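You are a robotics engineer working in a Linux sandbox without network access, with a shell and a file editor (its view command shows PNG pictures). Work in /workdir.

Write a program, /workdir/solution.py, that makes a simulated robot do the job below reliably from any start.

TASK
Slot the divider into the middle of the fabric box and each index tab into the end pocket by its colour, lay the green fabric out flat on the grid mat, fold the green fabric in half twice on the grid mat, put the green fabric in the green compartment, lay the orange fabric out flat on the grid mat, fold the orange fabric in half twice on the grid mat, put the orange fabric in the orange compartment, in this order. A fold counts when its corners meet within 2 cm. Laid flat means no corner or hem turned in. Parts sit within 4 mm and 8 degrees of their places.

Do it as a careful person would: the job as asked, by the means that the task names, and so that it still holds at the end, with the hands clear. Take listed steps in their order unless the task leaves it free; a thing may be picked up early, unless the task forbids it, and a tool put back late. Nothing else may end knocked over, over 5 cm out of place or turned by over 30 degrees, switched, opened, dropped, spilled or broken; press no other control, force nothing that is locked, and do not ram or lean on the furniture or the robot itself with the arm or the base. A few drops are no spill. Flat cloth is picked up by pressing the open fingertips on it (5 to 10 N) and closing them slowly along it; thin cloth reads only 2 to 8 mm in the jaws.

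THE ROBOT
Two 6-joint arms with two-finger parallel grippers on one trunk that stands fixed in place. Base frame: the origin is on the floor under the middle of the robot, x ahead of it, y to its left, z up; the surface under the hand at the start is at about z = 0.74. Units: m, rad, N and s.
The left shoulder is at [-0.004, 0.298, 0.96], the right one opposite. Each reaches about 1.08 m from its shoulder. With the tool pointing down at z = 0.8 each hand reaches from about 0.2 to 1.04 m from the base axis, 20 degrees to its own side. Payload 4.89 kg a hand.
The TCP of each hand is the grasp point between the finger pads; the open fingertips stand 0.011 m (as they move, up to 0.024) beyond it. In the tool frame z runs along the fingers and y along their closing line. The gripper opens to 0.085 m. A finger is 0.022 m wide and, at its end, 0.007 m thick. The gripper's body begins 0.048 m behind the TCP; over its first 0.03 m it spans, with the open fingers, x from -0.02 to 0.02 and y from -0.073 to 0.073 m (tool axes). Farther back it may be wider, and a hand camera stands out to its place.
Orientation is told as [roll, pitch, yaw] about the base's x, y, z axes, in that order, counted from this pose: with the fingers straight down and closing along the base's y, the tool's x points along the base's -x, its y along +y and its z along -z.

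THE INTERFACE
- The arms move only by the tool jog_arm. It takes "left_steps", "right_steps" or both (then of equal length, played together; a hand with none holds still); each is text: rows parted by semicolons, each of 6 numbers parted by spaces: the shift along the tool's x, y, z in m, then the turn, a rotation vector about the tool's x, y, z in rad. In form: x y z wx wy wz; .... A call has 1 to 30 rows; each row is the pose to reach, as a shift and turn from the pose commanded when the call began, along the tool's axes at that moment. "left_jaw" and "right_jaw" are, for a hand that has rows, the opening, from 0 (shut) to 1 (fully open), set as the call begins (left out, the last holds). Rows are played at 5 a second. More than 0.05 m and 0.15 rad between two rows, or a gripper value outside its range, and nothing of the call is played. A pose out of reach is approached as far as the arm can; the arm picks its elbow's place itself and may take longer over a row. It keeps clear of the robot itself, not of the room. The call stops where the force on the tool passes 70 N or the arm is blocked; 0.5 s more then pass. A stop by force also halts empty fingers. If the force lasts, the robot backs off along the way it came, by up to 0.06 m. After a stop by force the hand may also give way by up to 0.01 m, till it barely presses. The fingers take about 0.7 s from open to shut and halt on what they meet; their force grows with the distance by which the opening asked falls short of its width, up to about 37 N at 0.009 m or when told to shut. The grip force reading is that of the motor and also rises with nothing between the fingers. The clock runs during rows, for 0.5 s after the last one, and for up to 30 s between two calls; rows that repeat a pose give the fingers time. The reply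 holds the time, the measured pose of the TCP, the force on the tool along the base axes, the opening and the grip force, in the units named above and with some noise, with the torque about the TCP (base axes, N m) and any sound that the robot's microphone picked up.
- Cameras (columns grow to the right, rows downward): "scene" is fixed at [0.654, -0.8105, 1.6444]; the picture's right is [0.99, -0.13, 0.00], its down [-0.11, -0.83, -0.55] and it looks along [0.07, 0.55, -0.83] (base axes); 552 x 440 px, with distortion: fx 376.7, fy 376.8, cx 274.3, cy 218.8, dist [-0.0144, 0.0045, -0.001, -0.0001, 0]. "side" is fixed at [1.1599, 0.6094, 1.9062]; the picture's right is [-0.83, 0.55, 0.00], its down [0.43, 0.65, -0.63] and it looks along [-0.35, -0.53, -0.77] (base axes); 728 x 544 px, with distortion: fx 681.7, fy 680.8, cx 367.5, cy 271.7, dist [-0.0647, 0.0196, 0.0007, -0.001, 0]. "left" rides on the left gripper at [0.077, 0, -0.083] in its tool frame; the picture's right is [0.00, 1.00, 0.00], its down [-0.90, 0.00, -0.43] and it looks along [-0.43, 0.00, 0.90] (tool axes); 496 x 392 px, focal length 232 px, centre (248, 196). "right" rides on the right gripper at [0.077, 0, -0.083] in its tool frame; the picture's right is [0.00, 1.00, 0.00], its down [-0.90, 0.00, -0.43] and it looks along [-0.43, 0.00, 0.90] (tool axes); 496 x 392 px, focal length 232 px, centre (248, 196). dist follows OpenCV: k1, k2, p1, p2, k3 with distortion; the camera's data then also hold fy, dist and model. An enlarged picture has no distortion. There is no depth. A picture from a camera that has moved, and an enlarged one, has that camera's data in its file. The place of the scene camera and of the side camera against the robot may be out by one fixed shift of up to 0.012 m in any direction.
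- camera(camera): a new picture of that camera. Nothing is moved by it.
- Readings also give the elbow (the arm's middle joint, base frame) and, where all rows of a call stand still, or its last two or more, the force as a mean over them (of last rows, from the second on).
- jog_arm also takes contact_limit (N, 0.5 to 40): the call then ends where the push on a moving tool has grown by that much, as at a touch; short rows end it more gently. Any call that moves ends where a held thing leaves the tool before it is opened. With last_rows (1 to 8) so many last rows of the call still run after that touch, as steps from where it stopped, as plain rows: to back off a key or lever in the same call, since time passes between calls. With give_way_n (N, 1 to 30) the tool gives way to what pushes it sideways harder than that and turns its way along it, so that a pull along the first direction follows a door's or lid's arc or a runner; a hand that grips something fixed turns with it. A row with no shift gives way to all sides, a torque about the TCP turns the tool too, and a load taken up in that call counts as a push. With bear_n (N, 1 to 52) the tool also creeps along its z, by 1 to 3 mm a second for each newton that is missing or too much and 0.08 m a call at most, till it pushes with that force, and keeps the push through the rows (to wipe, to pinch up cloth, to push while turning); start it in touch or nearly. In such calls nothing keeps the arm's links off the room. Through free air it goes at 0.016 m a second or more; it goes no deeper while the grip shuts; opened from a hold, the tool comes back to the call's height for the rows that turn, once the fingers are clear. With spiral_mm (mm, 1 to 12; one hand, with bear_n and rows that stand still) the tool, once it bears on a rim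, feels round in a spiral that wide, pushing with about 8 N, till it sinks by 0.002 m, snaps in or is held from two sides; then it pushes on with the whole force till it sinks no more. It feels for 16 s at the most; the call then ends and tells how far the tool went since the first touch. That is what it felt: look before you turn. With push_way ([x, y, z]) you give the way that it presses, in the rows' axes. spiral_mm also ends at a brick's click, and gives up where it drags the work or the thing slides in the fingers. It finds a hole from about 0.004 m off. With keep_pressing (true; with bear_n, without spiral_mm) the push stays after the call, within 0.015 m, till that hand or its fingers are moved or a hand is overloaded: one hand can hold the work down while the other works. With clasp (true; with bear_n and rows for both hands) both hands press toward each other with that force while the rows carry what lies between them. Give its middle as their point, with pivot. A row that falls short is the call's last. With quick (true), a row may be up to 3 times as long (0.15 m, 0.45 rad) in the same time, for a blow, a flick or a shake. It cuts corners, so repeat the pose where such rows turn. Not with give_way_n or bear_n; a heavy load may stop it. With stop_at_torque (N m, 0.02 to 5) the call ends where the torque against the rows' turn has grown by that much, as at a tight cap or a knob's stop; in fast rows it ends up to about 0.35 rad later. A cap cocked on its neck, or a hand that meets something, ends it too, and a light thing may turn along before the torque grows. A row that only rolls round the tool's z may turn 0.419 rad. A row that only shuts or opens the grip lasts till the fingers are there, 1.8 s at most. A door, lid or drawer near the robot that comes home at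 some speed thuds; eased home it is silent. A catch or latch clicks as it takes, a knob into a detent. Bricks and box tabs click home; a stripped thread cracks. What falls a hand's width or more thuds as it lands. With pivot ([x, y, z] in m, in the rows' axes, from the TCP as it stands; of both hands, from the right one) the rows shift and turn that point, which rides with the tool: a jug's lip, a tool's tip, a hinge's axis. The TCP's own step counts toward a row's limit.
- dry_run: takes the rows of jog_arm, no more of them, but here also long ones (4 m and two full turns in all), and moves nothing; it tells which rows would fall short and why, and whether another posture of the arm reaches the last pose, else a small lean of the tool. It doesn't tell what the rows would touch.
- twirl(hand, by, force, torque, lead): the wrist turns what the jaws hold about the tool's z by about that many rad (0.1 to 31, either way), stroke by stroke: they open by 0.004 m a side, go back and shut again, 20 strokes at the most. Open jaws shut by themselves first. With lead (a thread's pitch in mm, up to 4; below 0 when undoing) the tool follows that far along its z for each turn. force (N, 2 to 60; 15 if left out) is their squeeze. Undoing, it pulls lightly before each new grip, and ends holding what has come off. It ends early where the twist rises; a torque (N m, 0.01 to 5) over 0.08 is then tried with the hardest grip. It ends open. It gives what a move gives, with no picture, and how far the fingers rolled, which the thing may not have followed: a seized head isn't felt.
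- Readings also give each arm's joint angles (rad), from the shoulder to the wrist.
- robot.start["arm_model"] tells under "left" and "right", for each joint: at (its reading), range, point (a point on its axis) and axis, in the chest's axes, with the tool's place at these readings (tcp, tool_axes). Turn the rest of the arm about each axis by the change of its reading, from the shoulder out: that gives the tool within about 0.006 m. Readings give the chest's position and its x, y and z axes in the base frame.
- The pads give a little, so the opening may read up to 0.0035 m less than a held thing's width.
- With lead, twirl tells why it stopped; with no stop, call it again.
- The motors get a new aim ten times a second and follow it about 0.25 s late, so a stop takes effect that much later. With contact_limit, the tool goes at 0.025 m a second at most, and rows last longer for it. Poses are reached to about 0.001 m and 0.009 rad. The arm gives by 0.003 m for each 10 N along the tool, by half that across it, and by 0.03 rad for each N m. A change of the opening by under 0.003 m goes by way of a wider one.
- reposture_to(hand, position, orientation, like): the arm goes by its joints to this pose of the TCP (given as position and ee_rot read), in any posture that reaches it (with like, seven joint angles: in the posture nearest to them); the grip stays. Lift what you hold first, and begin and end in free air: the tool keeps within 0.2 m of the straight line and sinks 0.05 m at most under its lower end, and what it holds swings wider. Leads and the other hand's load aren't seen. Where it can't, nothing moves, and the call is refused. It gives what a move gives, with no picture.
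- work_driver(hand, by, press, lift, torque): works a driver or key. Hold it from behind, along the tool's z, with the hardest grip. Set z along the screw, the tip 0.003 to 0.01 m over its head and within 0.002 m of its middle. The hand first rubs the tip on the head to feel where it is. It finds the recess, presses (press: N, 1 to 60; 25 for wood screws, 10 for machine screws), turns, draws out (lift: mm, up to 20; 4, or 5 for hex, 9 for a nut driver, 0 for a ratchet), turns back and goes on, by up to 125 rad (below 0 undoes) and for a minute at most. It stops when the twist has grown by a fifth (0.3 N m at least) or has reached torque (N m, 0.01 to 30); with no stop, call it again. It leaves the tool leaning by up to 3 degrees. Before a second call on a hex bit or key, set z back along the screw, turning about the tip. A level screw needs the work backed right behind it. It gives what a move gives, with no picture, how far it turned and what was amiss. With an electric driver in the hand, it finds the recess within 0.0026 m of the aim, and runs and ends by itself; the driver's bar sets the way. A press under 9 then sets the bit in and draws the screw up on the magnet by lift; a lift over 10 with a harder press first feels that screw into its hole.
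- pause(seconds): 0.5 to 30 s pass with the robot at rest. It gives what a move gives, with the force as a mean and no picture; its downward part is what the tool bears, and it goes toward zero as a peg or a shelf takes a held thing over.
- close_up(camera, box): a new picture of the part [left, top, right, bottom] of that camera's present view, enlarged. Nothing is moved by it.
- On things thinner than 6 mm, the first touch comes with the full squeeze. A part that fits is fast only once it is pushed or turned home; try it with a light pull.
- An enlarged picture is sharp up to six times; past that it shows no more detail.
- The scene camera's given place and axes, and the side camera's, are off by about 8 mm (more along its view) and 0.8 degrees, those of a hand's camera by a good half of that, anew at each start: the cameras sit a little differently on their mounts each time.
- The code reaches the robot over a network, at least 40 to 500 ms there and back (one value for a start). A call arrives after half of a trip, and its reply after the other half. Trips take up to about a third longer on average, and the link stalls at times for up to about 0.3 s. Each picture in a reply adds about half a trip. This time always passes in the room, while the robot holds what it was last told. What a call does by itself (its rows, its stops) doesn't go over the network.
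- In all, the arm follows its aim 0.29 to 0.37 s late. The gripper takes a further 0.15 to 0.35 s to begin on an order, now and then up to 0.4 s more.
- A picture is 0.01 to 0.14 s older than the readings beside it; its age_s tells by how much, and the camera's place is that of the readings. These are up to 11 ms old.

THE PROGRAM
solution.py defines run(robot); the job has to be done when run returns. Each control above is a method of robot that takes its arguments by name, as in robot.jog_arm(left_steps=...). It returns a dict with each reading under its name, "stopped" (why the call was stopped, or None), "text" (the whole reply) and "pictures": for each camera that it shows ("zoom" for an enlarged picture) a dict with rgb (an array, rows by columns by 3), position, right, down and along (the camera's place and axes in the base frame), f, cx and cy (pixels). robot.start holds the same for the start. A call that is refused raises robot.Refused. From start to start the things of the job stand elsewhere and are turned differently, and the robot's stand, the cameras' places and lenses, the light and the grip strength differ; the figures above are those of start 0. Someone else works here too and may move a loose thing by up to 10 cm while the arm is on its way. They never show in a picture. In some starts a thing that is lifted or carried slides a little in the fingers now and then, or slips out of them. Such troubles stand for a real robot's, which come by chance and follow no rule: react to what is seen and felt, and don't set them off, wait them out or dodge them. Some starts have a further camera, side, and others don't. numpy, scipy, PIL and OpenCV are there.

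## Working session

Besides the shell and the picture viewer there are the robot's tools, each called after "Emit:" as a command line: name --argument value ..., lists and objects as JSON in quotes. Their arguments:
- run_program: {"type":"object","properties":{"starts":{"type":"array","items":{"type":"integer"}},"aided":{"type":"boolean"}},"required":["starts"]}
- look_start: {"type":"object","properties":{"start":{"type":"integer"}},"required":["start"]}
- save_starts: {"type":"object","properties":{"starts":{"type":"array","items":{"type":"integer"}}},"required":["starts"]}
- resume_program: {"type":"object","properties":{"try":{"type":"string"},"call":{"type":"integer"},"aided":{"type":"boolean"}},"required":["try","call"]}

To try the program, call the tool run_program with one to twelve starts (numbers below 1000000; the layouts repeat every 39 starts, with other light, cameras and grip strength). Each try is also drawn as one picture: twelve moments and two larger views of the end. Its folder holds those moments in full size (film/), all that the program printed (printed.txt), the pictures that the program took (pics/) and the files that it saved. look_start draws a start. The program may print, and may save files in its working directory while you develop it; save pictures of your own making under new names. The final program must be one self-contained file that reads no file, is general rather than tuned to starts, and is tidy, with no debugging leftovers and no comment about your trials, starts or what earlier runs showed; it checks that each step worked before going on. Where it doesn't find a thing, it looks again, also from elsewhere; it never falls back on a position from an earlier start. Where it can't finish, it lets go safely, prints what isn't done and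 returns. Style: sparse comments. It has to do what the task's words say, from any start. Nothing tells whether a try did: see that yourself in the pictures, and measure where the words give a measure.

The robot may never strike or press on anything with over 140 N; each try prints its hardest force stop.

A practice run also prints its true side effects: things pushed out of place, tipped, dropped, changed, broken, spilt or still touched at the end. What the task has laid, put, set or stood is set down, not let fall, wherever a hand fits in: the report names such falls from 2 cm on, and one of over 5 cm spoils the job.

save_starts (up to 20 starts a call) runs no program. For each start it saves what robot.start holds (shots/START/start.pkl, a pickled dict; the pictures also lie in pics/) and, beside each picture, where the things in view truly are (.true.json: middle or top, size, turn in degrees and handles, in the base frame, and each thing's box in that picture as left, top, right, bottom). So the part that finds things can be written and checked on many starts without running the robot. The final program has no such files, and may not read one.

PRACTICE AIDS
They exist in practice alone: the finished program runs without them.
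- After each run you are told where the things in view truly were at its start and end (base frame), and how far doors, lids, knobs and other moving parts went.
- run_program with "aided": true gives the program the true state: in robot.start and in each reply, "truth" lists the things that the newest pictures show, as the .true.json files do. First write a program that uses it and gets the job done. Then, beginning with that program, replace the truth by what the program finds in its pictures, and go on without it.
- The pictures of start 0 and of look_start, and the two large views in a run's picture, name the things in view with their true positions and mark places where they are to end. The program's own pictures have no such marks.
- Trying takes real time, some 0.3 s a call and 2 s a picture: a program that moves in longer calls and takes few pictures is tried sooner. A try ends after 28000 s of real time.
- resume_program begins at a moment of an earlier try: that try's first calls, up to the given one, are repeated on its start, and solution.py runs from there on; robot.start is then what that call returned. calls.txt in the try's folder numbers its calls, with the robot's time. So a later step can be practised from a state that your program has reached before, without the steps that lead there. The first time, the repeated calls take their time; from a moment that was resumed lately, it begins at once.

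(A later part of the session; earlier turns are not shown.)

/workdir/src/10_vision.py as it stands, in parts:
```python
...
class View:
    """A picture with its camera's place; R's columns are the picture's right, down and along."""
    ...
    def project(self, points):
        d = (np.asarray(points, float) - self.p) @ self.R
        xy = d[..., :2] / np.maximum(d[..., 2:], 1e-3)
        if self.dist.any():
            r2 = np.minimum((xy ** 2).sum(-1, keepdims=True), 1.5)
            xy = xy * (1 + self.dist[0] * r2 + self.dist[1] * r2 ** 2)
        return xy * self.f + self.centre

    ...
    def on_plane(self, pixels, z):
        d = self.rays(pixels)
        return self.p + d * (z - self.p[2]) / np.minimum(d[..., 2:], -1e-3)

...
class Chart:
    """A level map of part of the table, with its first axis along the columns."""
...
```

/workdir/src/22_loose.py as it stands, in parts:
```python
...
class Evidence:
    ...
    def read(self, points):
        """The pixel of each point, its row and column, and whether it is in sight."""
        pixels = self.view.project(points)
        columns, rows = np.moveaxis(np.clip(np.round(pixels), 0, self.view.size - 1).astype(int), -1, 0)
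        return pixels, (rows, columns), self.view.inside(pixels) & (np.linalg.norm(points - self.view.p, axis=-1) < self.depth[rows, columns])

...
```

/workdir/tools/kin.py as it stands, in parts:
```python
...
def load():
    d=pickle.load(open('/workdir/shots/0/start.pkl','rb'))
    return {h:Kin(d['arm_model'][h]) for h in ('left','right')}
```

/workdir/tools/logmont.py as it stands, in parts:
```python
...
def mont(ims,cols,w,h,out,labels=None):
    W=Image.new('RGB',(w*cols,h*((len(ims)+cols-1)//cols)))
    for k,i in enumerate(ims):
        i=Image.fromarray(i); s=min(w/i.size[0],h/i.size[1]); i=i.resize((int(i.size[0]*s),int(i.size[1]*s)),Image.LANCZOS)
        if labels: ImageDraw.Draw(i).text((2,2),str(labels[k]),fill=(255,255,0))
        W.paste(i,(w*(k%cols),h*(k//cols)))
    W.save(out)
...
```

```bash
cd /workdir && cat src/40_fabric.py
```

```text
# ---------------------------------------------------------------- handling the fabrics

PLEAT = 0.034
HOLDING = 0.00055
DRAW = 0.045
BACK = 0.012
OPENINGS = (0.036, 0.05, 0.059, 0.066, 0.072, 0.077)
ROCK = 0.03
PRESS = 7
COMPARTMENTS = {'green': (-0.086, 0.0, 0.006), 'orange': (0.086, 0.0, 0.006)}
JUT = 0.021
GAPE = 0.055
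FOLDED = [Rectangle(SIDE, SIDE, 0.04, 0.018, 0.022), Rectangle(SIDE, 0.118, 0.024, 0.009, 0.016), Rectangle(0.122, 0.122, 0.018, 0.013, 0.015)]


class Grip:
    """One hand's pinch: the fingers close along 'inward', which points to the bulk of the cloth."""

    def __init__(self, arm, point, inward, side, tilt=0.0):
        self.arm, self.point, self.inward, self.side, self.tilt = arm, point, inward, side, tilt
        self.table, self.roll = point[2], 0.0

    def start(self):
        self.roll = 0.0
        return self.pose(self.point, self.inward)

    def pose(self, point, inward, draw=0.0, spare=1.0):
        """The fingertips at a point, leant out no more than the reach asks; None if that does not help."""
        out, down = self.arm.outward(point), point[2] < self.table + 0.04
        axis = inward * np.sign(np.cross(out, inward)[2]) if down else np.cross(UP, out)
        for lean in (0.0, 0.08, 0.16, 0.25, 0.35) + (() if down else (0.5, 0.65, 0.8)):
            R = turn(-axis * lean) @ upright(self.side * inward) @ turn([0.0, self.tilt, 0.0])
            p = point - R @ [-0.009 * np.clip(R[2, 0] / 0.2, -1, 1), 0, FINGERTIP]
            beyond = (0.06 * UP + 0.012 * out if down else 0.025 * out) - draw * inward * (inward @ out < 0)
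            q = self.arm.solve(p + spare * beyond, R, any_roll=True)
            if q is not None:
                self.roll += wrap(q[5] - self.roll)
                return p, turn(self.arm.forward(q)[3][5] * (np.clip(self.roll, -2.85, 2.85) - self.roll)) @ R
        return None


class Clamp:
    """One hand's way under an edge that juts out over the table's lip, and on with it."""

    def __init__(self, arm, side, lip, lean):
        self.arm, self.side, self.lip = arm, side, lip
        tips = lip.place([[-0.032, 0, 0.035], [-0.03, 0, -0.028], [-0.006, 0, -0.028], [0.002, 0, -0.028], [0.002, 0, -0.012], [0, 0, 0.002]])
        self.approach, self.lean = self.pitched(tips, lip.R[:, 0], lean, GAPE)

    def arc(self, goal):
        """The poses in which the edge is turned over onto a goal."""
        lip, angles = self.lip, np.radians([28, 48, 70, 90, 115, 140, 158, 180])
        shares, heights = (1 - np.cos(angles)) / 2, np.maximum(0.4 * norm(goal.p - lip.p) * np.sin(angles), 0.012)
        return [self.pitched([lip.p + s * (goal.p - lip.p) + z * UP], unit((1 - s) * lip.R[:, 0] + s * goal.R[:, 0]), pitch)[0][0]
                for s, z, pitch in zip(shares, heights, np.interp(angles, [0.2, 2.4], [self.lean, -0.35]))]

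    def hoist(self):
        """The poses in which the edge is raised till a packet hangs from it."""
        return [self.pitched([self.lip.place([s, 0, z])], self.lip.R[:, 0], share * self.lean)[0][0]
                for s, z, share in ((0.006, 0.035, 0.8), (0.02, 0.07, 0.55), (0.045, 0.1, 0.3), (0.075, 0.125, 0.0))]

    def pitched(self, tips, way, wanted, opening=0.0):
        """The poses with the lower fingertip at these points and the fingers leant along the way, and the lean that the reach allows."""
        for lean in wanted + np.sign(0.5 - wanted) * np.arange(0.0, 0.5, 0.03):
            R = tool_frame(way * np.sin(lean) - UP * np.cos(lean), self.side * (way * np.cos(lean) + UP * np.sin(lean)))
            poses = [(tip + self.side * R[:, 1] * opening / 2 - finger_reach(opening) * R[:, 2], R) for tip in tips]
            joints = [self.arm.solve(p + 0.008 * self.arm.outward(p), R) for p, _ in poses]
            if all(q is not None and q[3] < self.arm.limits[3, 1] - 0.28 for q in joints):
                return poses, lean
        raise Trouble('the fold is out of reach')


class Course:
    """The way on which two hands lift a sheet and lay it down, so that it trails behind them; 'end' is their last place."""

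    def __init__(self, grips, end, lead, hang, square, brink=None):
        left, right = (grips[hand].point for hand in HANDS)
        self.span, self.end, self.lead, self.hang, self.brink = norm(left - right), end, lead, hang, brink
        self.start = Frame.flat((left + right) / 2, bearing(left - right) - np.pi / 2)
        self.inwards = {hand: grips[hand].inward @ self.start.R for hand in HANDS}
        if square:
            self.inwards = {hand: unit(np.round(way * 0.6) + 0.1 * way) for hand, way in self.inwards.items()}

    def station(self, frame):
        left = min(self.span / 2, SIDE / 2 - MARGIN)
        return {hand: (frame.place([0, v, 0]), frame.R @ self.inwards[hand]) for hand, v in zip(HANDS, (left, left - self.span))}

    def before_end(self, *steps):
        return [self.station(self.end.nudged([-self.lead * s, 0, z, 0, 0, 0])) for s, z in steps]

    def rising(self, height):
        shift, swing = self.end.place([-self.lead * 0.6 * self.hang, 0, 0]) - self.start.p, rotvec(self.start.R.T @ self.end.R)
        return [self.station(Frame(self.start.p + s * shift + z * height * UP, self.start.R @ turn(s * swing)))
                for s, z in ((0.1, 0.45), (0.4, 0.8), (0.7, 0.95), (1.0, 1.0))]

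    def sinking(self):
        hang = self.hang
        if self.brink:
            return self.before_end((self.brink + 0.04, hang + 0.03), (self.brink + 0.04, 0.08), (self.brink - 0.06, 0.055), (0.03, 0.042))
        return self.before_end((1.15 * hang + 0.035, hang + 0.03), (1.15 * hang + 0.01, hang - 0.01), (0.5 * hang, 0.55 * hang), (0.03, 0.042))

    def landing(self, draw):
        return [{hand: place + (draw,) for hand, place in self.before_end((-BACK, 0.026))[0].items()}]

    def checkpoints(self, draw=0.0):
        return self.rising(self.hang + 0.06)[:2] + self.sinking()[::3] + self.landing(draw)


class Fabric:
    """Spreads one fabric on the mat, folds it and puts it away."""

    def __init__(self, cell, colour):
        self.cell, self.body, self.eyes, self.mat, self.colour = cell, cell.body, cell.eyes, cell.mat, colour
        self.held, self.left_at = {}, [self.mat.p]
        self.areas, self.remedies = [], []
        self.folds, self.extent, self.failures = None, None, 0

    def on_mat(self, u, v, angle=0.0):
        return self.mat.nudged([u, v, 0, 0, 0, angle])

    def tip(self, hand):
        p, R = self.body.pose(hand)
        return p + FINGERTIP * R[:, 2]

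    def look_down(self, near, points, slant=0.0):
        pose = self.eyes.aimed('right', near, 0.1 * self.body.arms['right'].outward(near) + slant - UP, 0.42, self.mat.R[:, 1])
        self.body.travel({'right': pose, 'left': self.cell.park('left')}, {hand: FULL_OPEN for hand in HANDS})
        return self.eyes.look('right', points, 0.03)

    def survey(self, near):
        """The fabric from above, with its relief; looks again, and elsewhere, till all of it is in the picture."""
        for attempt in range(4):
            near = at_height(near, self.mat.p[2])
            view = self.look_down(near, near + rectangle(0.15, 0.17, 0.05)[0] @ self.mat.R.T)
            try:
                cloth = Cloth(view, self.colour, near + 0.002 * UP, free=self.cell.free)
            except Trouble:
                near = self.cell.find_heap(self.colour)
                continue
            if cloth.seen.all() or attempt >= 2:
                cloth.add_relief([view] + [self.look_down(near, cloth.edge, 0.28 * way) for way in self.mat.R.T[1::-1]], self.mat)
                return cloth
            near = cloth.middle
        raise Trouble('the %s fabric is not in view' % self.colour)

    def rate(self, grips, stations):
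        """How well these grips can be taken and carried through the stations; None if they cannot."""
        score, trial = 0.0, {hand: copy.copy(grip) for hand, grip in grips.items()}
        for station in [None] + stations:
            poses = {hand: grip.pose(*station[hand]) if station else grip.start() for hand, grip in trial.items()}
            if None in poses.values() or not all(self.cell.clear(*pose) for pose in poses.values()):
                return None
            room = self.body.room(poses) if len(poses) == 2 else 1.0
            if room < 0.012:
                return None
            score += min(room, 0.06) - 0.3 * sum(1 + R[2, 2] for _, R in poses.values())
            score -= sum(0.003 * abs(grip.roll) + 0.2 * max(abs(grip.roll) - 2.7, 0) for grip in trial.values())
        return score

    def choose(self, wanted, plan, tilts=(0.0,), floor=0.0):
        """The best grips for a dict of hand: (point, inward), judged there and at the stations that plan(grips) gives."""
        middle = np.mean([point for point, _ in wanted.values()], axis=0)
        for tilt in tilts:
            options = []
            for sides in itertools.product((1, -1), repeat=len(wanted)):
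                grips = {}
                for side, (hand, (point, inward)) in zip(sides, wanted.items()):
                    away = -np.sign((point - middle) @ upright(side * inward)[:, 0])
                    grips[hand] = Grip(self.body.arms[hand], at_height(point, self.mat.p[2] + floor), inward, side, tilt * away)
                score = self.rate(grips, plan(grips))
                if score is not None:
                    options.append((score, grips))
            if options:
                return max(options, key=lambda option: option[0])[1]
        return None

    def reachable(self, grips):
        if grips is None:
            raise Trouble('the %s fabric is out of reach' % self.colour)
        return grips

    def press(self, grips, opening):
        """Presses the open fingertips on the cloth."""
        poses = {hand: grip.start() for hand, grip in self.reachable(grips).items()}
        self.body.travel({**{hand: self.cell.park(hand) for hand in HANDS}, **{hand: raised(pose, 0.06) for hand, pose in poses.items()}},
                         dict.fromkeys(grips, opening))
        self.held = dict(grips)
        self.body.sweep({hand: [raised(pose, 0.004)] for hand, pose in poses.items()}, 0.12)
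        self.body.stay(grips, 4, bear_n=PRESS)

    def pinch(self, grips):
        """Closes the pressed fingers along the cloth and lifts a little; puts it back if a hand is empty."""
        body = self.body
        self.press(grips, PLEAT)
        body.stay(grips, 5, 0.0, bear_n=PRESS)
        note('closed', *['%.1f' % (1000 * body.width(h)) for h in grips])
        poses = {hand: body.pose(hand) for hand in grips}
        if self.holds():
            body.sweep({hand: [raised(pose, 0.025)] for hand, pose in poses.items()}, 0.1)
        if not self.holds():
            body.sweep({hand: [raised(pose, 0.003)] for hand, pose in poses.items()}, 0.1)
            self.part(0.05)
            raise Trouble('the pinch missed the %s fabric' % self.colour)

    def holds(self):
        return all(self.body.width(hand) > HOLDING for hand in self.held)

    def check_hold(self):
        if not self.holds():
            raise Trouble('the %s fabric is not in the fingers' % self.colour)

    def carry(self, stations, speed=0.2, **options):
        """Takes the held points through stations, each a dict of hand: (point, inward)."""
        routes = {hand: [grip.pose(*s[hand]) or grip.pose(*s[hand], spare=0.0) for s in stations] for hand, grip in self.held.items()}
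        if any(pose is None for route in routes.values() for pose in route):
            raise Trouble('the way with the %s fabric is out of reach' % self.colour)
        stopped = self.body.sweep(routes, speed, **options)
        for hand, grip in self.held.items():
            grip.point, grip.inward = stations[-1][hand][:2]
        self.check_hold()
        if stopped:
            raise Trouble(stopped)

    def part(self, widest, draw=0.6, spread=0.0):
        """Opens the pressed fingers step by step while the hands draw outward, so that the inner fingers push nothing back."""
        body = self.body
        body.stay(self.held, 3, bear_n=10)
        middle = np.mean([self.tip(hand) for hand in self.held], axis=0)
        for opening in OPENINGS:
            step = opening - max(body.jaws[hand] for hand in self.held)
            if step < 0.004 or opening > widest:
                continue
            paths, jaws = {}, {}
            for hand, grip in self.held.items():
                p, R = body.pose(hand)
                shift = -draw * step * grip.side * level(R[:, 1]) + spread * level(self.tip(hand) - middle)
                clear = self.cell.clear(p + shift, R, opening)
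                shift *= clear and body.arms[hand].solve(p + shift, R, 0.05) is not None
                paths[hand] = [(p + s * shift, R) for s in (0.1, 0.45, 0.8, 1.0)]
                jaws[hand] = opening if clear else max(body.jaws[hand], 0.02)
            body.play(paths, jaws, bear_n=10)
        self.withdraw()

    def land(self, way):
        """Sets the held edge down so that it points ahead, and stretches the pleats out."""
        body = self.body
        body.sweep({hand: [(body.pose(hand)[0] - way * BACK - 0.023 * UP, body.pose(hand)[1])] for hand in self.held}, 0.1)
        self.part(0.073, 0.75, 0.0015)

    def smooth(self, flaw):
        """Pins the cloth inside a flaw with one finger and sweeps the flaw out with the other."""
        body, opening = self.body, flaw.astride
        point = flaw.foot + flaw.outward * (opening / 2 if opening else -0.007)
        for hand in ('right', 'left'):
            grips = self.choose({hand: (point, -flaw.outward)}, lambda _: [{hand: (at_height(point, self.mat.p[2]) + 0.04 * flaw.outward, -flaw.outward)}])
            if grips:
                p, R = grips[hand].start()
                tip, rock = p + FINGERTIP * R[:, 2], turn(np.cross(flaw.outward, UP) * (0.0 if opening else ROCK))
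                pose = tip + rock @ (p - tip), rock @ R
                body.travel({**{h: self.cell.park(h) for h in HANDS}, hand: raised(pose, 0.05)}, {hand: opening})
                self.held = grips
                body.sweep({hand: [raised(pose, 0.004)]}, 0.12)
                self.part(opening + 0.04 if opening else FULL_OPEN)
                return [(point, point + flaw.outward * opening / 2, point + 0.077 * flaw.outward, bool(opening))]
        return []

    def slide(self, point, stops, closing=None):
        """Slides the fabric under the pressed fingertips; each stop is a place for the point, and a turn."""
        swings = [0.0] + [swing for _, swing in stops]
        if closing is None:
            closing = turn(-(min(swings) + max(swings)) / 2 * UP) @ self.mat.R[:, 1]
        way = lambda _: [{'right': (place, turn(swing * UP) @ closing)} for place, swing in stops]
        self.press(self.choose({'right': (point, closing)}, way), 0.06)
        (p, R), rows, last = self.body.pose('right'), [], np.zeros(3)
        for place, swing in stops:
            goal = np.r_[(place - point)[:2], swing]
< truncated lines 279-372 >
...self.carry([station(-0.06, 0.16, 0.28), station(-0.05, -0.06, 0.06), station(-0.05, -0.11, 0.026)], 0.15)
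        self.land(-self.mat.R[:, 1])

    def plan_lay(self, cloth, spots):
        """The grips and the course for the most promising pair of spots that the hands can take."""
        arm, pairs = self.body.arms['left'], []
        squareness = np.interp(cloth.area, [0.03, 0.05], [0.3, 1.0])
        for left in spots:
            if Grip(arm, left.point, left.closing, 1).start() is None:
                continue
            for right in spots:
                span, line = norm(left.point - right.point), unit(left.point - right.point)
                if span < 0.105 or line @ self.mat.R[:, 1] < -0.15:
                    continue
                ahead = np.array([line[1], -line[0], 0.0])
                side = np.sign((left.bulk + right.bulk + 10 * (cloth.middle - left.point)) @ ahead) or 1.0
                beyond = ((left.point - cloth.edge[::10]) @ ahead * side).max()
                aligned = min(spot.bulk @ unit(side * ahead - sign * line * spot.corner) for spot, sign in ((left, 1), (right, -1)))
                shared = beyond < 0.05 and max(cloth.share_hem(left, right), squareness * (aligned > 0.9))
                score = left.merit + right.merit + min(span, 0.22) * (2.0 + 2.0 * shared) - 0.3 * (span > 0.27)
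                score += 0.08 * shared * sum(abs(spot.closing @ line) < 0.5 for spot in (left, right))
                score += 0.3 * (side < 0 and cloth.area > 0.046)
                pairs.append((score - 6 * squareness * max(beyond - 0.04, 0), left, right, shared > 0, -side if beyond < 0.06 else -1.0))
        tried = []
        for score, left, right, shared, lead in sorted(pairs, key=lambda pair: -pair[0]):
            points, line = np.array([left.point, right.point]), unit(left.point - right.point)
            if sum(np.abs(points - other).max() < 0.03 for other in tried) >= 4:
                continue
            if len(tried) > 60:
                break
            tried.append(points)
            span = norm(points[0] - points[1])
            aside = shared * (left.corner - right.corner) * max(SIDE / 2 - MARGIN - span / 2, 0)
            end = (self.on_mat(0.0, 0.0, 0.08) if lead < 0 else self.on_mat(-0.015, 0.015, 0.18)).nudged([lead * (SIDE / 2 - DEPTH - 0.03), aside, 0, 0, 0, 0])
            brink = self.mat.local(end.p)[0] + self.cell.brink + 0.03 if lead > 0 else None
            course = lambda grips: Course(grips, end, lead, SIDE - (DEPTH + PLEAT / 2 if shared else DEPTH), shared, brink)
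            wanted = {hand: (spot.point, spot.closing * np.sign(spot.closing @ (spot.bulk - 0.3 * sign * line)))
                      for hand, spot, sign in zip(HANDS, (left, right), (1, -1))}
            grips = self.choose(wanted, lambda grips: course(grips).checkpoints(0.6 * DRAW), (0.0, 0.2, 0.38))
            if grips:
                note('pair', '%.2f/%.2f n%d' % (score, max(p[0] for p in pairs), len(tried)), 'hem' * bool(shared), lead, 't%.1f' % abs(grips['left'].tilt),
                     *['%s%s%.2f' % (self.mat.local(s.point)[:2].round(2), 'C' if s.corner else 'd' if s.closing is s.bulk else 'e', s.merit) for s in (left, right)])
                mark([(s.point, s.closing) for s in (left, right)])
                return grips, course(grips)
        return None

    def is_flat(self, cloth):
        """Mere waves are let pass once some smoothing has been tried."""
        return cloth.is_flat(SMOOTH if len(self.remedies) < 2 else FLAT)

    def remedy(self, cloth):
        """What to try next on a fabric that is nearly flat; None once neither scraping nor ironing helps."""
        roughness = cloth.roughness()
        options = [self.iron, self.scrape][::-1 if cloth.flaws()[0].gap > SMOOTH.ear else 1]
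        spent = [step for step, before in self.remedies if roughness > 0.8 * before]
        options = [step for step in options if step not in spent and len(self.remedies) < 7]
        self.remedies += [(step, roughness) for step in options[:1]]
        return options[0] if options else None

    def spread(self, cloth):
        """One step toward a fabric that lies flat on the mat."""
        if self.is_flat(cloth):
            return self.centre(cloth)
        remedy = cloth.is_square() and cloth.flaws() and self.remedy(cloth)
        if remedy:
            return remedy(cloth)
        used = lambda spot: any(norm(spot.point - point) < 0.05 for point in self.left_at)
        spots = [spot._replace(merit=spot.merit - 0.1 * used(spot) + self.cell.chance.uniform(0, 0.05)) for spot in cloth.spots()]
        self.areas, self.remedies = self.areas + [cloth.area] if cloth.area < 0.047 else [], []
        plan = self.plan_lay(cloth, spots) if (np.diff(self.areas) < 0.003).sum() < 3 else None
        if plan:
            return self.lay_out(*plan)
        self.areas = []
        return self.hang_out(spots)

    def ends(self, cloth):
        """The frames at the middles of the near and the far edge; a single layer may droop, so its near edge goes by the far one."""
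        corners = sorted(cloth.quad()[0], key=lambda p: p @ self.mat.R[:, 0])
        edges = [sorted(pair, key=lambda p: p @ self.mat.R[:, 1]) for pair in (corners[:2], corners[2:])]
        near, far = (Frame.flat(at_height((a + b) / 2, self.mat.p[2]), bearing(b - a) - np.pi / 2) for a, b in edges)
        return far.holding(self.extent) if self.folds == 0 else near, far

    def beyond(self, points):
        """How far points are past the table's edge."""
        return -self.cell.brink - self.mat.local(points)[..., 0]

    def lies_crosswise(self, cloth):
        near, far = self.ends(cloth)
        return self.folds == 1 and norm(far.p - near.p) < 0.2

    def juts(self, cloth):
        """Whether the near end is just far enough over the table's edge where the fingers are to take it."""
        lane = 0.015 if self.folds else 0.07
        lips = self.ends(cloth)[0].place([[0, lane, 0], [0, -lane, 0]])
        return not self.lies_crosswise(cloth) and np.abs(self.beyond(lips) - JUT).max() < 0.007

    def present(self, cloth):
        """Slides the fabric till an end juts out; a strip is swung round by its crease, so that the layers stay together."""
        (near, far), (ahead, aside, _) = self.ends(cloth), self.mat.R.T
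        goal = self.on_mat(-self.cell.brink - JUT, np.clip(self.mat.local(self.cell.box.p)[1] - BOX.high[1] - 0.15, -0.02, 0.045))
        if not self.lies_crosswise(cloth):
            middle = (near.p + far.p) / 2
            return self.slide(middle, [(goal.place(near.local(middle)), wrap(bearing(ahead) - bearing(near.R[:, 0])))])
        corners = cloth.quad()[0]
        across, along = sorted(((corners[k + 1] - corners[k] + corners[k - 2] - corners[k - 1]) / 2 for k in (0, 1)), key=norm)
        along *= np.sign(along @ (ahead - aside))
        end, spot = Frame.flat(corners.mean(0) - along / 2, bearing(along)), np.array([norm(along) / 2 - 0.03, 0.016 - norm(across) / 2, 0])
        swing = 1.025 * wrap(bearing(ahead) - bearing(along))
        stops = [(end.place(spot) - 0.04 * aside, 0.15 * swing), (goal.place(spot) - 0.001 * ahead, swing)]
        return self.slide(end.place(spot), stops, end.R[:, 0])

    def reach_under(self, hand, side, edge):
        """A hand's clamp at a place of the jutting edge; after a failure it takes less and comes in steeper."""
        retry = self.failures % 3
        lip = edge.nudged([self.beyond(edge.p) - 0.006 - 0.002 * retry, 0, 0, 0, 0, 0])
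        return Clamp(self.body.arms[hand], side, lip, 0.9 if retry else 1.2)

    def clamp(self, clamps):
        """Brings a finger of each hand up under the jutting edge and shuts them; backs out if a hand is empty."""
        body = self.body
        stage = lambda *steps: {hand: [clamp.approach[i] for i in steps] for hand, clamp in clamps.items()}
        body.travel({hand: clamps[hand].approach[0] if hand in clamps else self.cell.park(hand) for hand in HANDS}, dict.fromkeys(clamps, GAPE))
        body.sweep(stage(1, 2), 0.08)
        under = all(body.is_at(hand, *clamp.approach[2]) for hand, clamp in clamps.items())
        if under and not body.sweep(stage(3, 4, 5), 0.025, contact_limit=5):
            body.stay(clamps, 5, 0.0)
        note('clamped', under, body.now['stopped'], *['%.1f/%.2f' % (1000 * body.width(hand), clamps[hand].lean) for hand in clamps])
        if not all(HOLDING < body.width(hand) < 0.012 for hand in clamps):
            body.stay(clamps, 4, GAPE)
            body.sweep(stage(2, 1, 0) if under else stage(0), 0.08)
            raise Trouble('the fingers missed the edge of the %s fabric' % self.colour)
        self.held = clamps

    def fold(self, cloth):
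        """Takes the jutting end, a sheet's by both corners, and turns it over onto the far end."""
        (near, far), clamps, arcs = self.ends(cloth), {}, {}
        for hand, side, lane, slack in [('right', -1, 0.0, 0.0)] if self.folds else [('left', 1, 0.09, 0.005), ('right', -1, -0.09, 0.005)]:
            clamps[hand] = self.reach_under(hand, side, near.nudged([0, lane, 0, 0, 0, 0]))
            arcs[hand] = clamps[hand].arc(far.nudged([-near.local(clamps[hand].lip.p)[0] - slack, lane, 0, 0, 0, 0]))
        if not all(self.cell.clear(*pose) for arc in arcs.values() for pose in arc[2:]):
            raise Trouble('something is in the way of the fold')
        self.clamp(clamps)
        self.body.sweep(arcs, 0.07)
        self.let_go(0.044)
        self.folds += 1

    def floor(self):
        """The floor of the fabric's compartment, with its second axis pointing away from the mat."""
        box = self.cell.box
        away = -box.R[:, 1] * np.sign(box.local(self.mat.p)[1])
        return Frame.flat(box.place(COMPARTMENTS[self.colour]), bearing(away) - np.pi / 2)

    def stow(self, packet):
        """Hangs the packet from its last fold and draws it over the wall onto the floor of its compartment."""
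        self.cell.find_box([self.eyes.look('right')])
        floor, clamp = self.floor(), self.reach_under('left', -1, self.ends(packet)[0])
        stations = [{'left': (floor.place([0, s, z]) - 0.003 * clamp.arm.outward(floor.p), -floor.R[:, 1])}
                    for s, z in ((-0.14, 0.12), (-0.11, 0.12), (-0.055, 0.105), (0.003, 0.058), (0.029, 0.024), (0.04, 0.01))]
        self.clamp({'left': clamp})
        self.body.sweep({'left': clamp.hoist()}, 0.08)
        self.held = {'left': Grip(clamp.arm, clamp.lip.p, clamp.lip.R[:, 0], clamp.side)}
        self.check_hold()
        self.carry(stations[:1], ease=True)
        self.carry(stations[1:3], 0.08)
        self.carry(stations[3:], 0.025, contact_limit=12)
        self.let_go(0.026)

    def look_in(self):
        """What lies in the compartment; if that is not a neat packet, the box is looked for anew."""
        for attempt in range(2):
            if attempt:
                self.cell.find_box()
            floor = self.floor()
            contents = Contents(self.cell.view_of(floor.p, 0.0, 0.12, 0.36, size=0.14), self.colour, floor)
            if contents.is_neat():
                break
        return contents

    def fetch_back(self, near):
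        """Lifts the fabric out of its compartment, near a point, and trails it across the mat."""
        floor, station = self.floor(), lambda u, v, z: {'left': (self.mat.place([u, v, z]), -self.mat.R[:, 1])}
        point = floor.place(np.clip(floor.local(near) + np.r_[self.cell.chance.uniform(-0.015, 0.015, 2), 0], -0.04, 0.04))
        self.pinch(self.choose({'left': (point, -floor.R[:, 1])}, lambda _: [station(-0.04, 0.08, 0.0)], floor=0.006))
        self.carry([{'left': (point + 0.25 * UP, -floor.R[:, 1])}, station(-0.04, -0.06, 0.26)], ease=True)
        self.carry([station(-0.04, -0.06, 0.16), station(-0.04, 0.04, 0.05), station(-0.04, 0.08, 0.012)], 0.15)
        self.let_go()

    def tried(self, step, *arguments):
        """Whether a step went through; if not, the fabric is set down."""
        try:
            step(*arguments)
            self.failures = 0
        except Trouble as trouble:
            note('TROUBLE', trouble)
            print('Setback: %s.' % trouble)
            self.failures += 1
            self.set_down()
        return not self.failures

    def is_stowed(self):
        """Whether the packet lies neatly in its compartment; an untidy one is fetched back."""
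        for attempt in range(6):
            contents = self.look_in()
            report(self, contents, 3)
            if contents.middle is None or contents.is_neat() and not attempt:
                return contents.is_neat()
            print('Setback: the %s fabric lies untidily in its compartment.' % self.colour)
            self.folds = None
            if self.tried(self.fetch_back, contents.middle):
                return False
        raise Trouble('the %s fabric cannot be taken out of its compartment' % self.colour)

    def advance(self, cloth):
        """Takes the step that the fabric's looks call for; tells whether it is then put away."""
        spoilt = self.folds is not None and not cloth.fits(FOLDED[self.folds])
        if spoilt:
            print('Setback: the %s fabric is out of shape.' % self.colour)
            self.folds = None
        if self.folds is None and self.is_flat(cloth) and self.overhang(cloth) < 0.004:
            print('The %s fabric lies flat on the mat.' % self.colour)
            near, far = self.ends(cloth)
            self.folds, self.extent = 0, far.relative(near)
        if self.failures % 3 == 2 or spoilt and self.overhang(cloth) > 0.02:
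            self.tried(self.centre, cloth)
        elif self.folds is None:
            self.tried(self.spread, cloth)
        elif not self.juts(cloth):
            self.tried(self.present, cloth)
        elif self.folds < 2:
            self.tried(self.fold, cloth)
        else:
            self.tried(self.stow, cloth)
            return self.is_stowed()
        return False

    def put_away(self):
        """Spreads, folds and stows the fabric, with a look at it before each step."""
        near, lost = None, 0
        for _ in range(80):
            try:
                cloth = self.survey(self.cell.find_heap(self.colour) if near is None else near)
                report(self, cloth, self.folds)
                if self.advance(cloth):
                    return
                near = self.mat.place([-0.015, 0.0, 0.0] if self.folds is None else [-0.07, 0.04, 0.0])
                if self.mat.local(self.left_at[0])[1] < -0.2:
                    near = cloth.middle
            except (Trouble, ValueError, IndexError) as trouble:
                note('LOST', traceback.format_exc())
                print('Setback: %s.' % trouble)
                near, lost = None, lost + 1
                self.set_down()
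                if lost > 3:
                    raise
        raise Trouble('the %s fabric does not come to lie as it should' % self.colour)
```

```bash
cd /workdir && cat src/50_job.py src/35_cell.py && sed -n 1,120p src/10_vision.py && cat runs/033_start212/pics/449_right.json && ls runs/033_start212/pics/*.png | xargs -n1 basename | tr '\n' ' '; wc -l runs/033_start212/calls.txt
```

```text
# ---------------------------------------------------------------- the job

def run(robot):
    cell = Cell(robot)
    fitter, fabrics = Fitter(cell), []
    left = ['slot in the %s' % NAMES[name] for name in PARTS] + ['spread, fold and stow the %s fabric' % colour for colour in COMPARTMENTS]
    try:
        cell.find_mat()
        for name in PARTS:
            fitter.slot(name)
            print('Done: %s.' % left.pop(0))
        for colour in COMPARTMENTS:
            fabrics.append(Fabric(cell, colour))
            fabrics[-1].put_away()
            print('Done: %s.' % left.pop(0))
    except Exception as trouble:
        note('GAVE UP', traceback.format_exc())
        print('Stopped: %s. Not done: %s.' % (trouble, '; '.join(left)))
    for worker in [fitter] + fabrics:
        with contextlib.suppress(Trouble):
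            worker.set_down()
    with contextlib.suppress(Trouble):
        cell.body.travel({hand: cell.park(hand) for hand in HANDS}, dict.fromkeys(HANDS, FULL_OPEN))
    if not left:
        print('All done.')


# ---------------------------------------------------------------- the table

class Cell:
    """The robot, and what it has seen on the table."""

    def __init__(self, robot):
        self.body = Body(robot)
        self.eyes = Eyes(self.body)
        self.chance = np.random.default_rng(0)
        self.mat = self.box = self.brink = None
        self.parts, self.racks = {}, {}

    def park(self, hand):
        return at_height(self.body.arms[hand].base + [0.44, -0.3 if hand == 'left' else -0.08, 0], TABLE_GUESS + 0.31), TOOL_DOWN

    def viewpoint(self, hand, target, swing, tilt, distance, roll=0.0):
        """The pose from which a hand's camera looks outward and down at a target."""
        ahead = turn(swing * UP) @ self.body.arms[hand].outward(target)
        return self.eyes.aimed(hand, target, ahead * np.sin(tilt) - UP * np.cos(tilt), distance, turn(roll * UP) @ np.cross(UP, ahead))

    def view_of(self, target, swing, tilt, distance, roll=0.0, size=None):
        """A picture of a target by the right hand, from as near the given direction as it can get."""
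        for less, more in ((1.0, 0.0), (0.7, 0.1), (0.4, 0.2), (0.0, 0.3), (0.0, 0.6)):
            poses = {'right': self.viewpoint('right', target, swing * less, min(tilt + more, 1.1), distance, roll * less), 'left': self.park('left')}
            if self.body.room(poses) > 0.03:
                self.body.travel(poses, dict.fromkeys(HANDS, FULL_OPEN))
                return self.eyes.look('right', size and [target], size)
        raise Trouble('a place is out of sight')

    def touch(self, point):
        """The height of the table at a point, by feel."""
        body, (p, R) = self.body, (at_height(point, TABLE_GUESS + FINGERTIP), upright(np.cross(UP, self.body.arms['right'].outward(point))))
        body.travel({'right': (p + 0.07 * UP, R)}, {'right': 0.02})
        body.move('right', p + 0.012 * UP, R, 0.12)
        for _ in range(4):
            body.stay(['right'], 7, bear_n=6)
            if body.force('right')[2] > 4:
                height = body.pose('right')[0][2] - FINGERTIP
                body.move('right', p + 0.07 * UP, R)
                return height
        raise Trouble('the table was not felt')

    def find_mat(self):
        """Finds the mat, and by it the colour casts of the cameras and the seat of the right one."""
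        eyes, mat = self.eyes, spot_mat(self.eyes.first.values())
        for y in (0.0, -0.3, 0.2, None):
            if mat:
                break
            if y is None:
                raise Trouble('the mat was not found')
            mat = spot_mat([self.view_of(np.array([0.7, y, TABLE_GUESS]), 0.0, 0.3, 0.5)] + [eyes.look(camera) for camera in eyes.fixed])
        table = self.touch(mat.p)
        note('table %.4f' % table)
        views = [self.view_of(mat.p, 0.0, 0.09, 0.42)]
        mat = spot_mat(views) or mat
        mat.p[2] = table
        eyes.white['right'] = views[0].white = table_white(views[0], mat)
        eyes.white['left'] = table_white(eyes.look('left'), mat)
        if any(eyes.white[hand] is None for hand in HANDS):
            raise Trouble('the table round the mat was not seen')
        views += [self.view_of(mat.p, *way) for way in ((1.05, 0.26, 0.33, -2.45), (-1.2, 0.26, 0.36, 2.6), (0.0, 0.44, 0.34, 2.6))]
        self.mat, eyes.seats['right'] = calibrate(views, mat)
        self.brink = table_edge(views, self.mat) or table_edge(self.overview(3), self.mat)
        if self.brink is None:
            raise Trouble("the table's edge was not found")
        note('mat', self.mat.p, np.degrees(bearing(self.mat.R[:, 0])), eyes.seats['right'], self.brink, eyes.white)

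    def overview(self, attempt=0):
        """Two wide views of the table; further attempts look farther round the mat."""
        u, v = ((0.06, -0.03), (0.1, -0.25), (0.08, 0.2), (-0.1, -0.1))[attempt % 4]
        return [self.view_of(self.mat.place([u, v, 0]), swing, 0.5, 0.5) for swing in (0.6, -0.6)]

    def scene(self, but=None, hands=False):
        """The solid things, each as a shape and a frame."""
        things = [(BOX, self.box)] if self.box and but != 'box' else []
        things += [(PARTS[name], frame) for name, frame in self.parts.items() if name != but]
        return things + [(hand_shape(self.body.width(hand)), Frame(*self.body.pose(hand))) for hand in HANDS if hands]

    def obstacles(self, but=None):
        return self.scene(but) + [(RACKS[name], frame) for name, frame in self.racks.items()]

    def spot_box(self, views):
        """Looks for the box in these views, first where it last was; what is in it moves along."""
        found, best = None, 0.4
        for frame in ([self.box] if self.box else []) + spot_box(views, self.mat.p[2]):
            frame, share = fit(views, BOX, frame, (0.02, 0.001, 0.003, 0.05), (0.02, 0.01, 0.005, 0.0025, 0.0015), self.scene('box'))
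            note('box', frame.p, np.degrees(bearing(frame.R[:, 0])).round(1), '%.2f' % share)
            if share > best:
                found, best = frame, share
            if best > 0.68:
                break
        if found:
            self.move_box(found)
        return bool(found)

    def move_box(self, frame):
        for name, part in self.parts.items():
            if self.box and (np.abs(self.box.local(part.p)) < BOX.high + 0.002).all():
                self.parts[name] = frame.holding(self.box.relative(part))
        self.box = frame

    def find_box(self, views=()):
        if not self.spot_box(views) and not any(self.spot_box(self.overview(attempt)) for attempt in (2, 0, 1)):
            raise Trouble('the box was not found')

    def find_heap(self, colour):
        """Roughly where a fabric lies."""
        chart = Chart(self.mat.p + 0.01 * UP, (0.4, 0.65), 0.004, bearing(self.mat.R[:, 0]))
        for attempt in (1, 0, 3):
            for view in self.overview(attempt):
                mask = (chart.draw(view, dyed(view, colour)) > 0.4) & self.free(chart.points)
                for blob in blobs(morph(morph(mask, cv2.MORPH_CLOSE, 3), cv2.MORPH_OPEN, 4), 250):
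                    if 0.2 < mask[blob].mean() < 0.97:
                        return chart.points[blob].mean(0)
        raise Trouble('the %s fabric was not found' % colour)

    def free(self, points):
        """Where a fabric may lie: on the mat's side of the box, and off the rack."""
        free = self.box.local(points)[..., 1] * np.sign(self.box.local(self.mat.p)[1]) > BOX.high[1] + 0.003
        for name, frame in self.racks.items():
            free &= (np.abs(frame.local(points)[..., :2]) > RACKS[name].high[:2]).any(-1)
        return free

    def clear(self, p, R, opening=0.034, but=None):
        """Whether a hand at this pose keeps off the solid things, and with all but its fingers off the table."""
        fingers = [[0, k * (opening / 2 + out), z, r] for k in (1, -1) for out, z, r in ((0.012, -0.03, 0.018), (0.002, -0.006, 0.011), (0.002, 0.009, 0.011))]
        balls = np.vstack([Arm.HAND[1:], [0, 0, -0.15, 0.05], fingers])
        centres, radii = p + balls[:, :3] @ R.T, balls[:, 3]
        if (centres[:-6, 2] - radii[:-6]).min() < self.mat.p[2] + 0.004:
            return False
        return all((shape.distance(frame.local(centres)) > radii + 0.002).all() for shape, frame in self.obstacles(but))


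# ---------------------------------------------------------------- pictures

class View:
    """A picture with its camera's place; R's columns are the picture's right, down and along."""

    def __init__(self, picture, white=None):
        self.rgb = picture['rgb']
        self.p = np.array(picture['position'], float)
        self.R = Rotation.from_matrix(np.column_stack([picture[k] for k in ('right', 'down', 'along')])).as_matrix()
        self.f = np.array([picture['f'], picture.get('fy') or picture['f']], float)
        self.centre = np.array([picture['cx'], picture['cy']], float) - 0.5
        self.dist = np.zeros(5) if picture.get('dist') is None else np.array(picture['dist'], float)
        self.size = np.array(self.rgb.shape[1::-1])
        self.white = np.ones(3) if white is None else white
        self.known = {}

    def move_to(self, frame):
        self.p, self.R = frame.p, frame.R

    def project(self, points):
        d = (np.asarray(points, float) - self.p) @ self.R
        xy = d[..., :2] / np.maximum(d[..., 2:], 1e-3)
        if self.dist.any():
            r2 = np.minimum((xy ** 2).sum(-1, keepdims=True), 1.5)
            xy = xy * (1 + self.dist[0] * r2 + self.dist[1] * r2 ** 2)
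        return xy * self.f + self.centre

    def rays(self, pixels):
        xy = (np.asarray(pixels, float) - self.centre) / self.f
        r2 = (xy ** 2).sum(-1, keepdims=True)
        xy = xy / (1 + self.dist[0] * r2 + self.dist[1] * r2 ** 2)
        d = np.concatenate([xy, np.ones_like(r2)], -1) @ self.R.T
        return d / np.linalg.norm(d, axis=-1, keepdims=True)

    def on_plane(self, pixels, z):
        d = self.rays(pixels)
        return self.p + d * (z - self.p[2]) / np.minimum(d[..., 2:], -1e-3)

    def inside(self, pixels, margin=0):
        return ((pixels >= margin) & (pixels <= self.size - 1 - margin)).all(-1)

    def scale(self, point):
        """Pixels per metre at a point."""
        return self.f[0] / max((point - self.p) @ self.R[:, 2], 0.02)

    def tones(self, blur=0.8):
        """Log ratios red/green and blue/green after white balance, and the brightness."""
        rgb = cv2.GaussianBlur(self.rgb.astype(np.float32), (0, 0), blur) / self.white.astype(np.float32)
        log = np.log(rgb + 4)
        return log[..., 0] - log[..., 1], log[..., 2] - log[..., 1], rgb.mean(-1)


def sample(image, pixels, order=1):
    return ndimage.map_coordinates(image, [pixels[..., 1], pixels[..., 0]], order=order, mode='nearest')


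def disc(radius):
    return cv2.getStructuringElement(cv2.MORPH_ELLIPSE, (2 * max(int(round(radius)), 1) + 1,) * 2)


def morph(mask, operation, radius):
    return cv2.morphologyEx(mask.astype(np.uint8), operation, disc(radius)) > 0


def blobs(mask, least=1):
    """The connected patches of a mask, largest first."""
    _, labels, stats, _ = cv2.connectedComponentsWithStats(mask.astype(np.uint8))
    order = 1 + np.argsort(-stats[1:, cv2.CC_STAT_AREA])
    return [labels == i for i in order[:12] if stats[i, cv2.CC_STAT_AREA] >= least]


def outline(mask):
    contours = cv2.findContours(mask.astype(np.uint8), cv2.RETR_EXTERNAL, cv2.CHAIN_APPROX_NONE)[0]
    return max(contours, key=len)[:, 0].astype(float)


class Chart:
    """A level map of part of the table, with its first axis along the columns."""

    def __init__(self, centre, half, step, angle=0.0):
        self.step, self.axes = step, np.array([heading(angle), heading(angle + np.pi / 2)])
        self.origin = centre - np.asarray(half) @ self.axes
        columns, rows = (int(2 * h / step) + 1 for h in half)
        self.points = self.place(np.stack(np.meshgrid(np.arange(columns), np.arange(rows)), -1))

    def place(self, cells):
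        return self.origin + np.asarray(cells, float) * self.step @ self.axes

    def cell(self, points):
        return (points - self.origin) @ self.axes.T / self.step

    def draw(self, view, image):
        """The image as it lies on the map; zero where the view does not reach."""
        pixels = view.project(self.points).astype(np.float32)
        return cv2.remap(image.astype(np.float32), pixels, None, cv2.INTER_LINEAR)


def relief(views, chart, heights):
    """The height over each cell of a chart at which the views agree best, and how much they still differ there."""
    size = chart.points.shape[1::-1]
    cells = np.float32([[0, 0], [size[0], 0], size, [0, size[1]]])
    inks, costs = [], []
    for view in views:
        mm = view.scale(chart.points.mean((0, 1))) / 1000
        ink = np.log(view.rgb[..., ::2].astype(np.float32) + 8)
        ink = cv2.GaussianBlur(ink, (0, 0), 0.7 * mm) - cv2.GaussianBlur(ink, (0, 0), 3 * mm)
        inks.append(ink / np.sqrt(cv2.GaussianBlur((ink ** 2).sum(-1), (0, 0), 4 * mm) + 0.0004)[..., None])
    for z in heights:
        maps = [cv2.getPerspectiveTransform(cells, np.float32(view.project(chart.place(cells) + z * UP))) for view in views]
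        laid = [cv2.warpPerspective(ink, M, size, flags=cv2.INTER_LINEAR | cv2.WARP_INVERSE_MAP) for ink, M in zip(inks, maps)]
        spread = sum((a - b) ** 2 for a, b in itertools.combinations(laid, 2)) / len(laid) ** 2
        costs.append(cv2.GaussianBlur(spread[..., 0] + spread[..., 1], (0, 0), 0.0035 / chart.step))
    costs = np.array(costs)
    best = np.clip((costs + np.float32(np.abs(heights))[:, None, None]).argmin(0), 1, len(heights) - 2)
    below, cost, above = (np.take_along_axis(costs, best[None] + k, 0)[0] for k in (-1, 0, 1))
    shift = np.clip(0.5 * (below - above) / np.maximum(below - 2 * cost + above, 1e-6), -1, 1)
    return heights[best] + shift * (heights[1] - heights[0]), cost

{"position": [0.5166, -0.1768, 1.1329], "right": [0.1469, 0.9884, 0.0391], "down": [0.8157, -0.1435, 0.5605], "along": [0.5596, -0.0505, -0.8272], "f": 232.3, "cx": 248.0, "cy": 196.0, "age_s": 0.101}000_left.png 000_right.png 000_scene.png 000_side.png 007_right.png 008_left.png 011_right.png 014_right.png 016_right.png 019_right.png 021_right.png 024_zoom.png 026_zoom.png 029_zoom.png 043_zoom.png 045_zoom.png 048_zoom.png 062_right.png 063_zoom.png 071_zoom.png 072_zoom.png 075_zoom.png 088_zoom.png 089_zoom.png 099_zoom.png 100_zoom.png 103_zoom.png 116_right.png 117_zoom.png 125_zoom.png 126_zoom.png 128_right.png 131_right.png 133_zoom.png 135_zoom.png 137_zoom.png 160_zoom.png 162_zoom.png 164_zoom.png 177_zoom.png 180_zoom.png 182_zoom.png 205_zoom.png 207_zoom.png 209_zoom.png 211_zoom.png 219_zoom.png 221_zoom.png 223_zoom.png 231_zoom.png 233_zoom.png 235_zoom.png 245_zoom.png 247_zoom.png 249_zoom.png 257_zoom.png 259_zoom.png 261_zoom.png 271_zoom.png 274_zoom.png 276_zoom.png 283_zoom.png 285_zoom.png 287_zoom.png 288_right.png 302_zoom.png 304_right.png 306_right.png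 308_zoom.png 310_zoom.png 312_zoom.png 333_zoom.png 335_zoom.png 337_zoom.png 358_zoom.png 360_zoom.png 362_zoom.png 382_zoom.png 384_zoom.png 386_zoom.png 394_zoom.png 396_zoom.png 398_zoom.png 408_zoom.png 410_zoom.png 412_zoom.png 419_zoom.png 421_zoom.png 423_zoom.png 433_zoom.png 435_zoom.png 437_zoom.png 444_zoom.png 446_zoom.png 448_zoom.png 449_right.png 462_zoom.png 413 runs/033_start212/calls.txt
```

```bash
cd /workdir && cat tools/logmont.py | head -40; cat runs/033_start212/pics/462_zoom.json; echo; cat > tools/verify.py <<'EOF'
import sys,json,re
exec(open('/workdir/tools/lib.py').read())
from PIL import Image
def pic(f):
    d=json.load(open(f[:-4]+'.json')); d['rgb']=np.array(Image.open(f).convert('RGB')); return View(d)
def stages(d):
    fs=sorted(glob.glob(d+'/pics/*.png'),key=lambda f:(int(os.path.basename(f).split('_')[0]),f))
    num=[int(os.path.basename(f).split('_')[0]) for f in fs]; kind=[f.split('_')[-1][:-4] for f in fs]
    out=[]
    for i in range(4,len(fs)):
        if kind[i]=='right' and kind[i-3:i]==['zoom']*3 and num[i]==num[i-1]+1 and num[i-1]-num[i-3]<=8 and num[i]>150:
            j=i; sv=[]
            while j>=3 and kind[j-1]=='zoom':
                if kind[j-3:j]==['zoom']*3 and num[j-1]-num[j-3]<=7: sv.append(fs[j-3:j]); j-=3
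                else: j-=1
            after=[fs[k] for k in range(i+1,len(fs)) if kind[k]=='zoom'][:1]
            out.append((sv[::-1],after))
    return out
def top(f,half=.16,step=.001,z=.743,centre=None):
    v=pic(f); c=v.on_plane(v.size/2.,z) if centre is None else centre
    ch=Chart(c,(half,half),step,np.radians(-9))
    im=cv2.remap(v.rgb,v.project(ch.points).astype(np.float32),None,cv2.INTER_CUBIC)[::-1].copy()
    cv2.line(im,(8,im.shape[0]-8),(8+int(.02/step),im.shape[0]-8),(255,0,0),3)
    return im
if __name__=='__main__':
    run,what=sys.argv[1:3]; starts=sys.argv[3:]
    ds=[f'/workdir/runs/{run}_start{s}' for s in starts] or sorted(glob.glob(f'/workdir/runs/{run}_*'))
    ims,labels=[],[]
    for d in ds:
        st=stages(d); print(d,[(len(s),os.path.basename(a[0]) if a else None) for s,a in st])
        for k,(sv,after) in enumerate(st):
            if what=='stow':
                ims.append(top(after[0],.1,.0005,.755)); labels.append(d[-3:]+' '+os.path.basename(after[0])[:-9])
            elif what=='last':
                for t in ([None]*8+sv)[-8:]:
                    ims.append(top(t[0],.19,.0016) if t else np.zeros((10,10,3),np.uint8)); labels.append(d[-3:]+' '+(os.path.basename(t[0])[:-9] if t else ''))
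            elif what=='packet':
                ims.append(top(sv[-1][0],.13,.0006,.75)); labels.append(d[-3:]+' '+os.path.basename(sv[-1][0])[:-9])
    if what=='last': mont(ims,8,238,238,'/workdir/view/a.png',labels)
    else: mont(ims,6,320,320,'/workdir/view/a.png',labels)
EOF
python tools/verify.py 033 stow
```

```text
import sys,pickle,numpy as np
from PIL import Image, ImageDraw
def mont(ims,cols,w,h,out,labels=None):
    W=Image.new('RGB',(w*cols,h*((len(ims)+cols-1)//cols)))
    for k,i in enumerate(ims):
        i=Image.fromarray(i); s=min(w/i.size[0],h/i.size[1]); i=i.resize((int(i.size[0]*s),int(i.size[1]*s)),Image.LANCZOS)
        if labels: ImageDraw.Draw(i).text((2,2),str(labels[k]),fill=(255,255,0))
        W.paste(i,(w*(k%cols),h*(k//cols)))
    W.save(out)
if __name__=='__main__':
    out,cols,w,h,tags=sys.argv[1],int(sys.argv[2]),int(sys.argv[3]),int(sys.argv[4]),sys.argv[5].split(',')
    ims=[];L=[]
    for r in sys.argv[6:]:
        for k,e in enumerate(pickle.load(open(r+'/log.pkl','rb'))):
            if tags==['all'] or e['tag'] in tags: ims.append(e['pic']['rgb']);L.append('%s %d %s'%(r.split('start')[-1],k,e['tag']))
    mont(ims,cols,w,h,out,L)
{"position": [0.7565, -0.0307, 1.0735], "right": [-0.477, 0.8789, 0.0008], "down": [0.6914, 0.3748, 0.6177], "along": [0.5425, 0.2953, -0.7865], "f": 505.9, "cx": 248.0, "cy": 324.5, "age_s": 0.127}
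/workdir/runs/033_start212 [(10, '302_zoom.png'), (9, '462_zoom.png')]
/workdir/runs/033_start213 [(9, '268_zoom.png'), (35, '875_zoom.png')]
/workdir/runs/033_start214 [(14, '500_zoom.png'), (13, '695_zoom.png')]
/workdir/runs/033_start215 [(10, '286_zoom.png'), (11, '478_zoom.png')]
/workdir/runs/033_start216 [(10, '442_zoom.png'), (13, '679_zoom.png')]
/workdir/runs/033_start217 [(12, '337_zoom.png'), (21, '724_zoom.png')]
/workdir/runs/033_start218 [(10, '375_zoom.png'), (9, '527_zoom.png')]
/workdir/runs/033_start219 [(8, '255_zoom.png'), (12, '449_zoom.png')]
/workdir/runs/033_start220 [(9, '300_zoom.png'), (13, '526_zoom.png')]
/workdir/runs/033_start221 [(8, '253_zoom.png'), (10, '440_zoom.png')]
/workdir/runs/033_start222 [(10, '286_zoom.png'), (20, '635_zoom.png')]
/workdir/runs/033_start223 [(10, '330_zoom.png'), (9, '491_zoom.png')]
```

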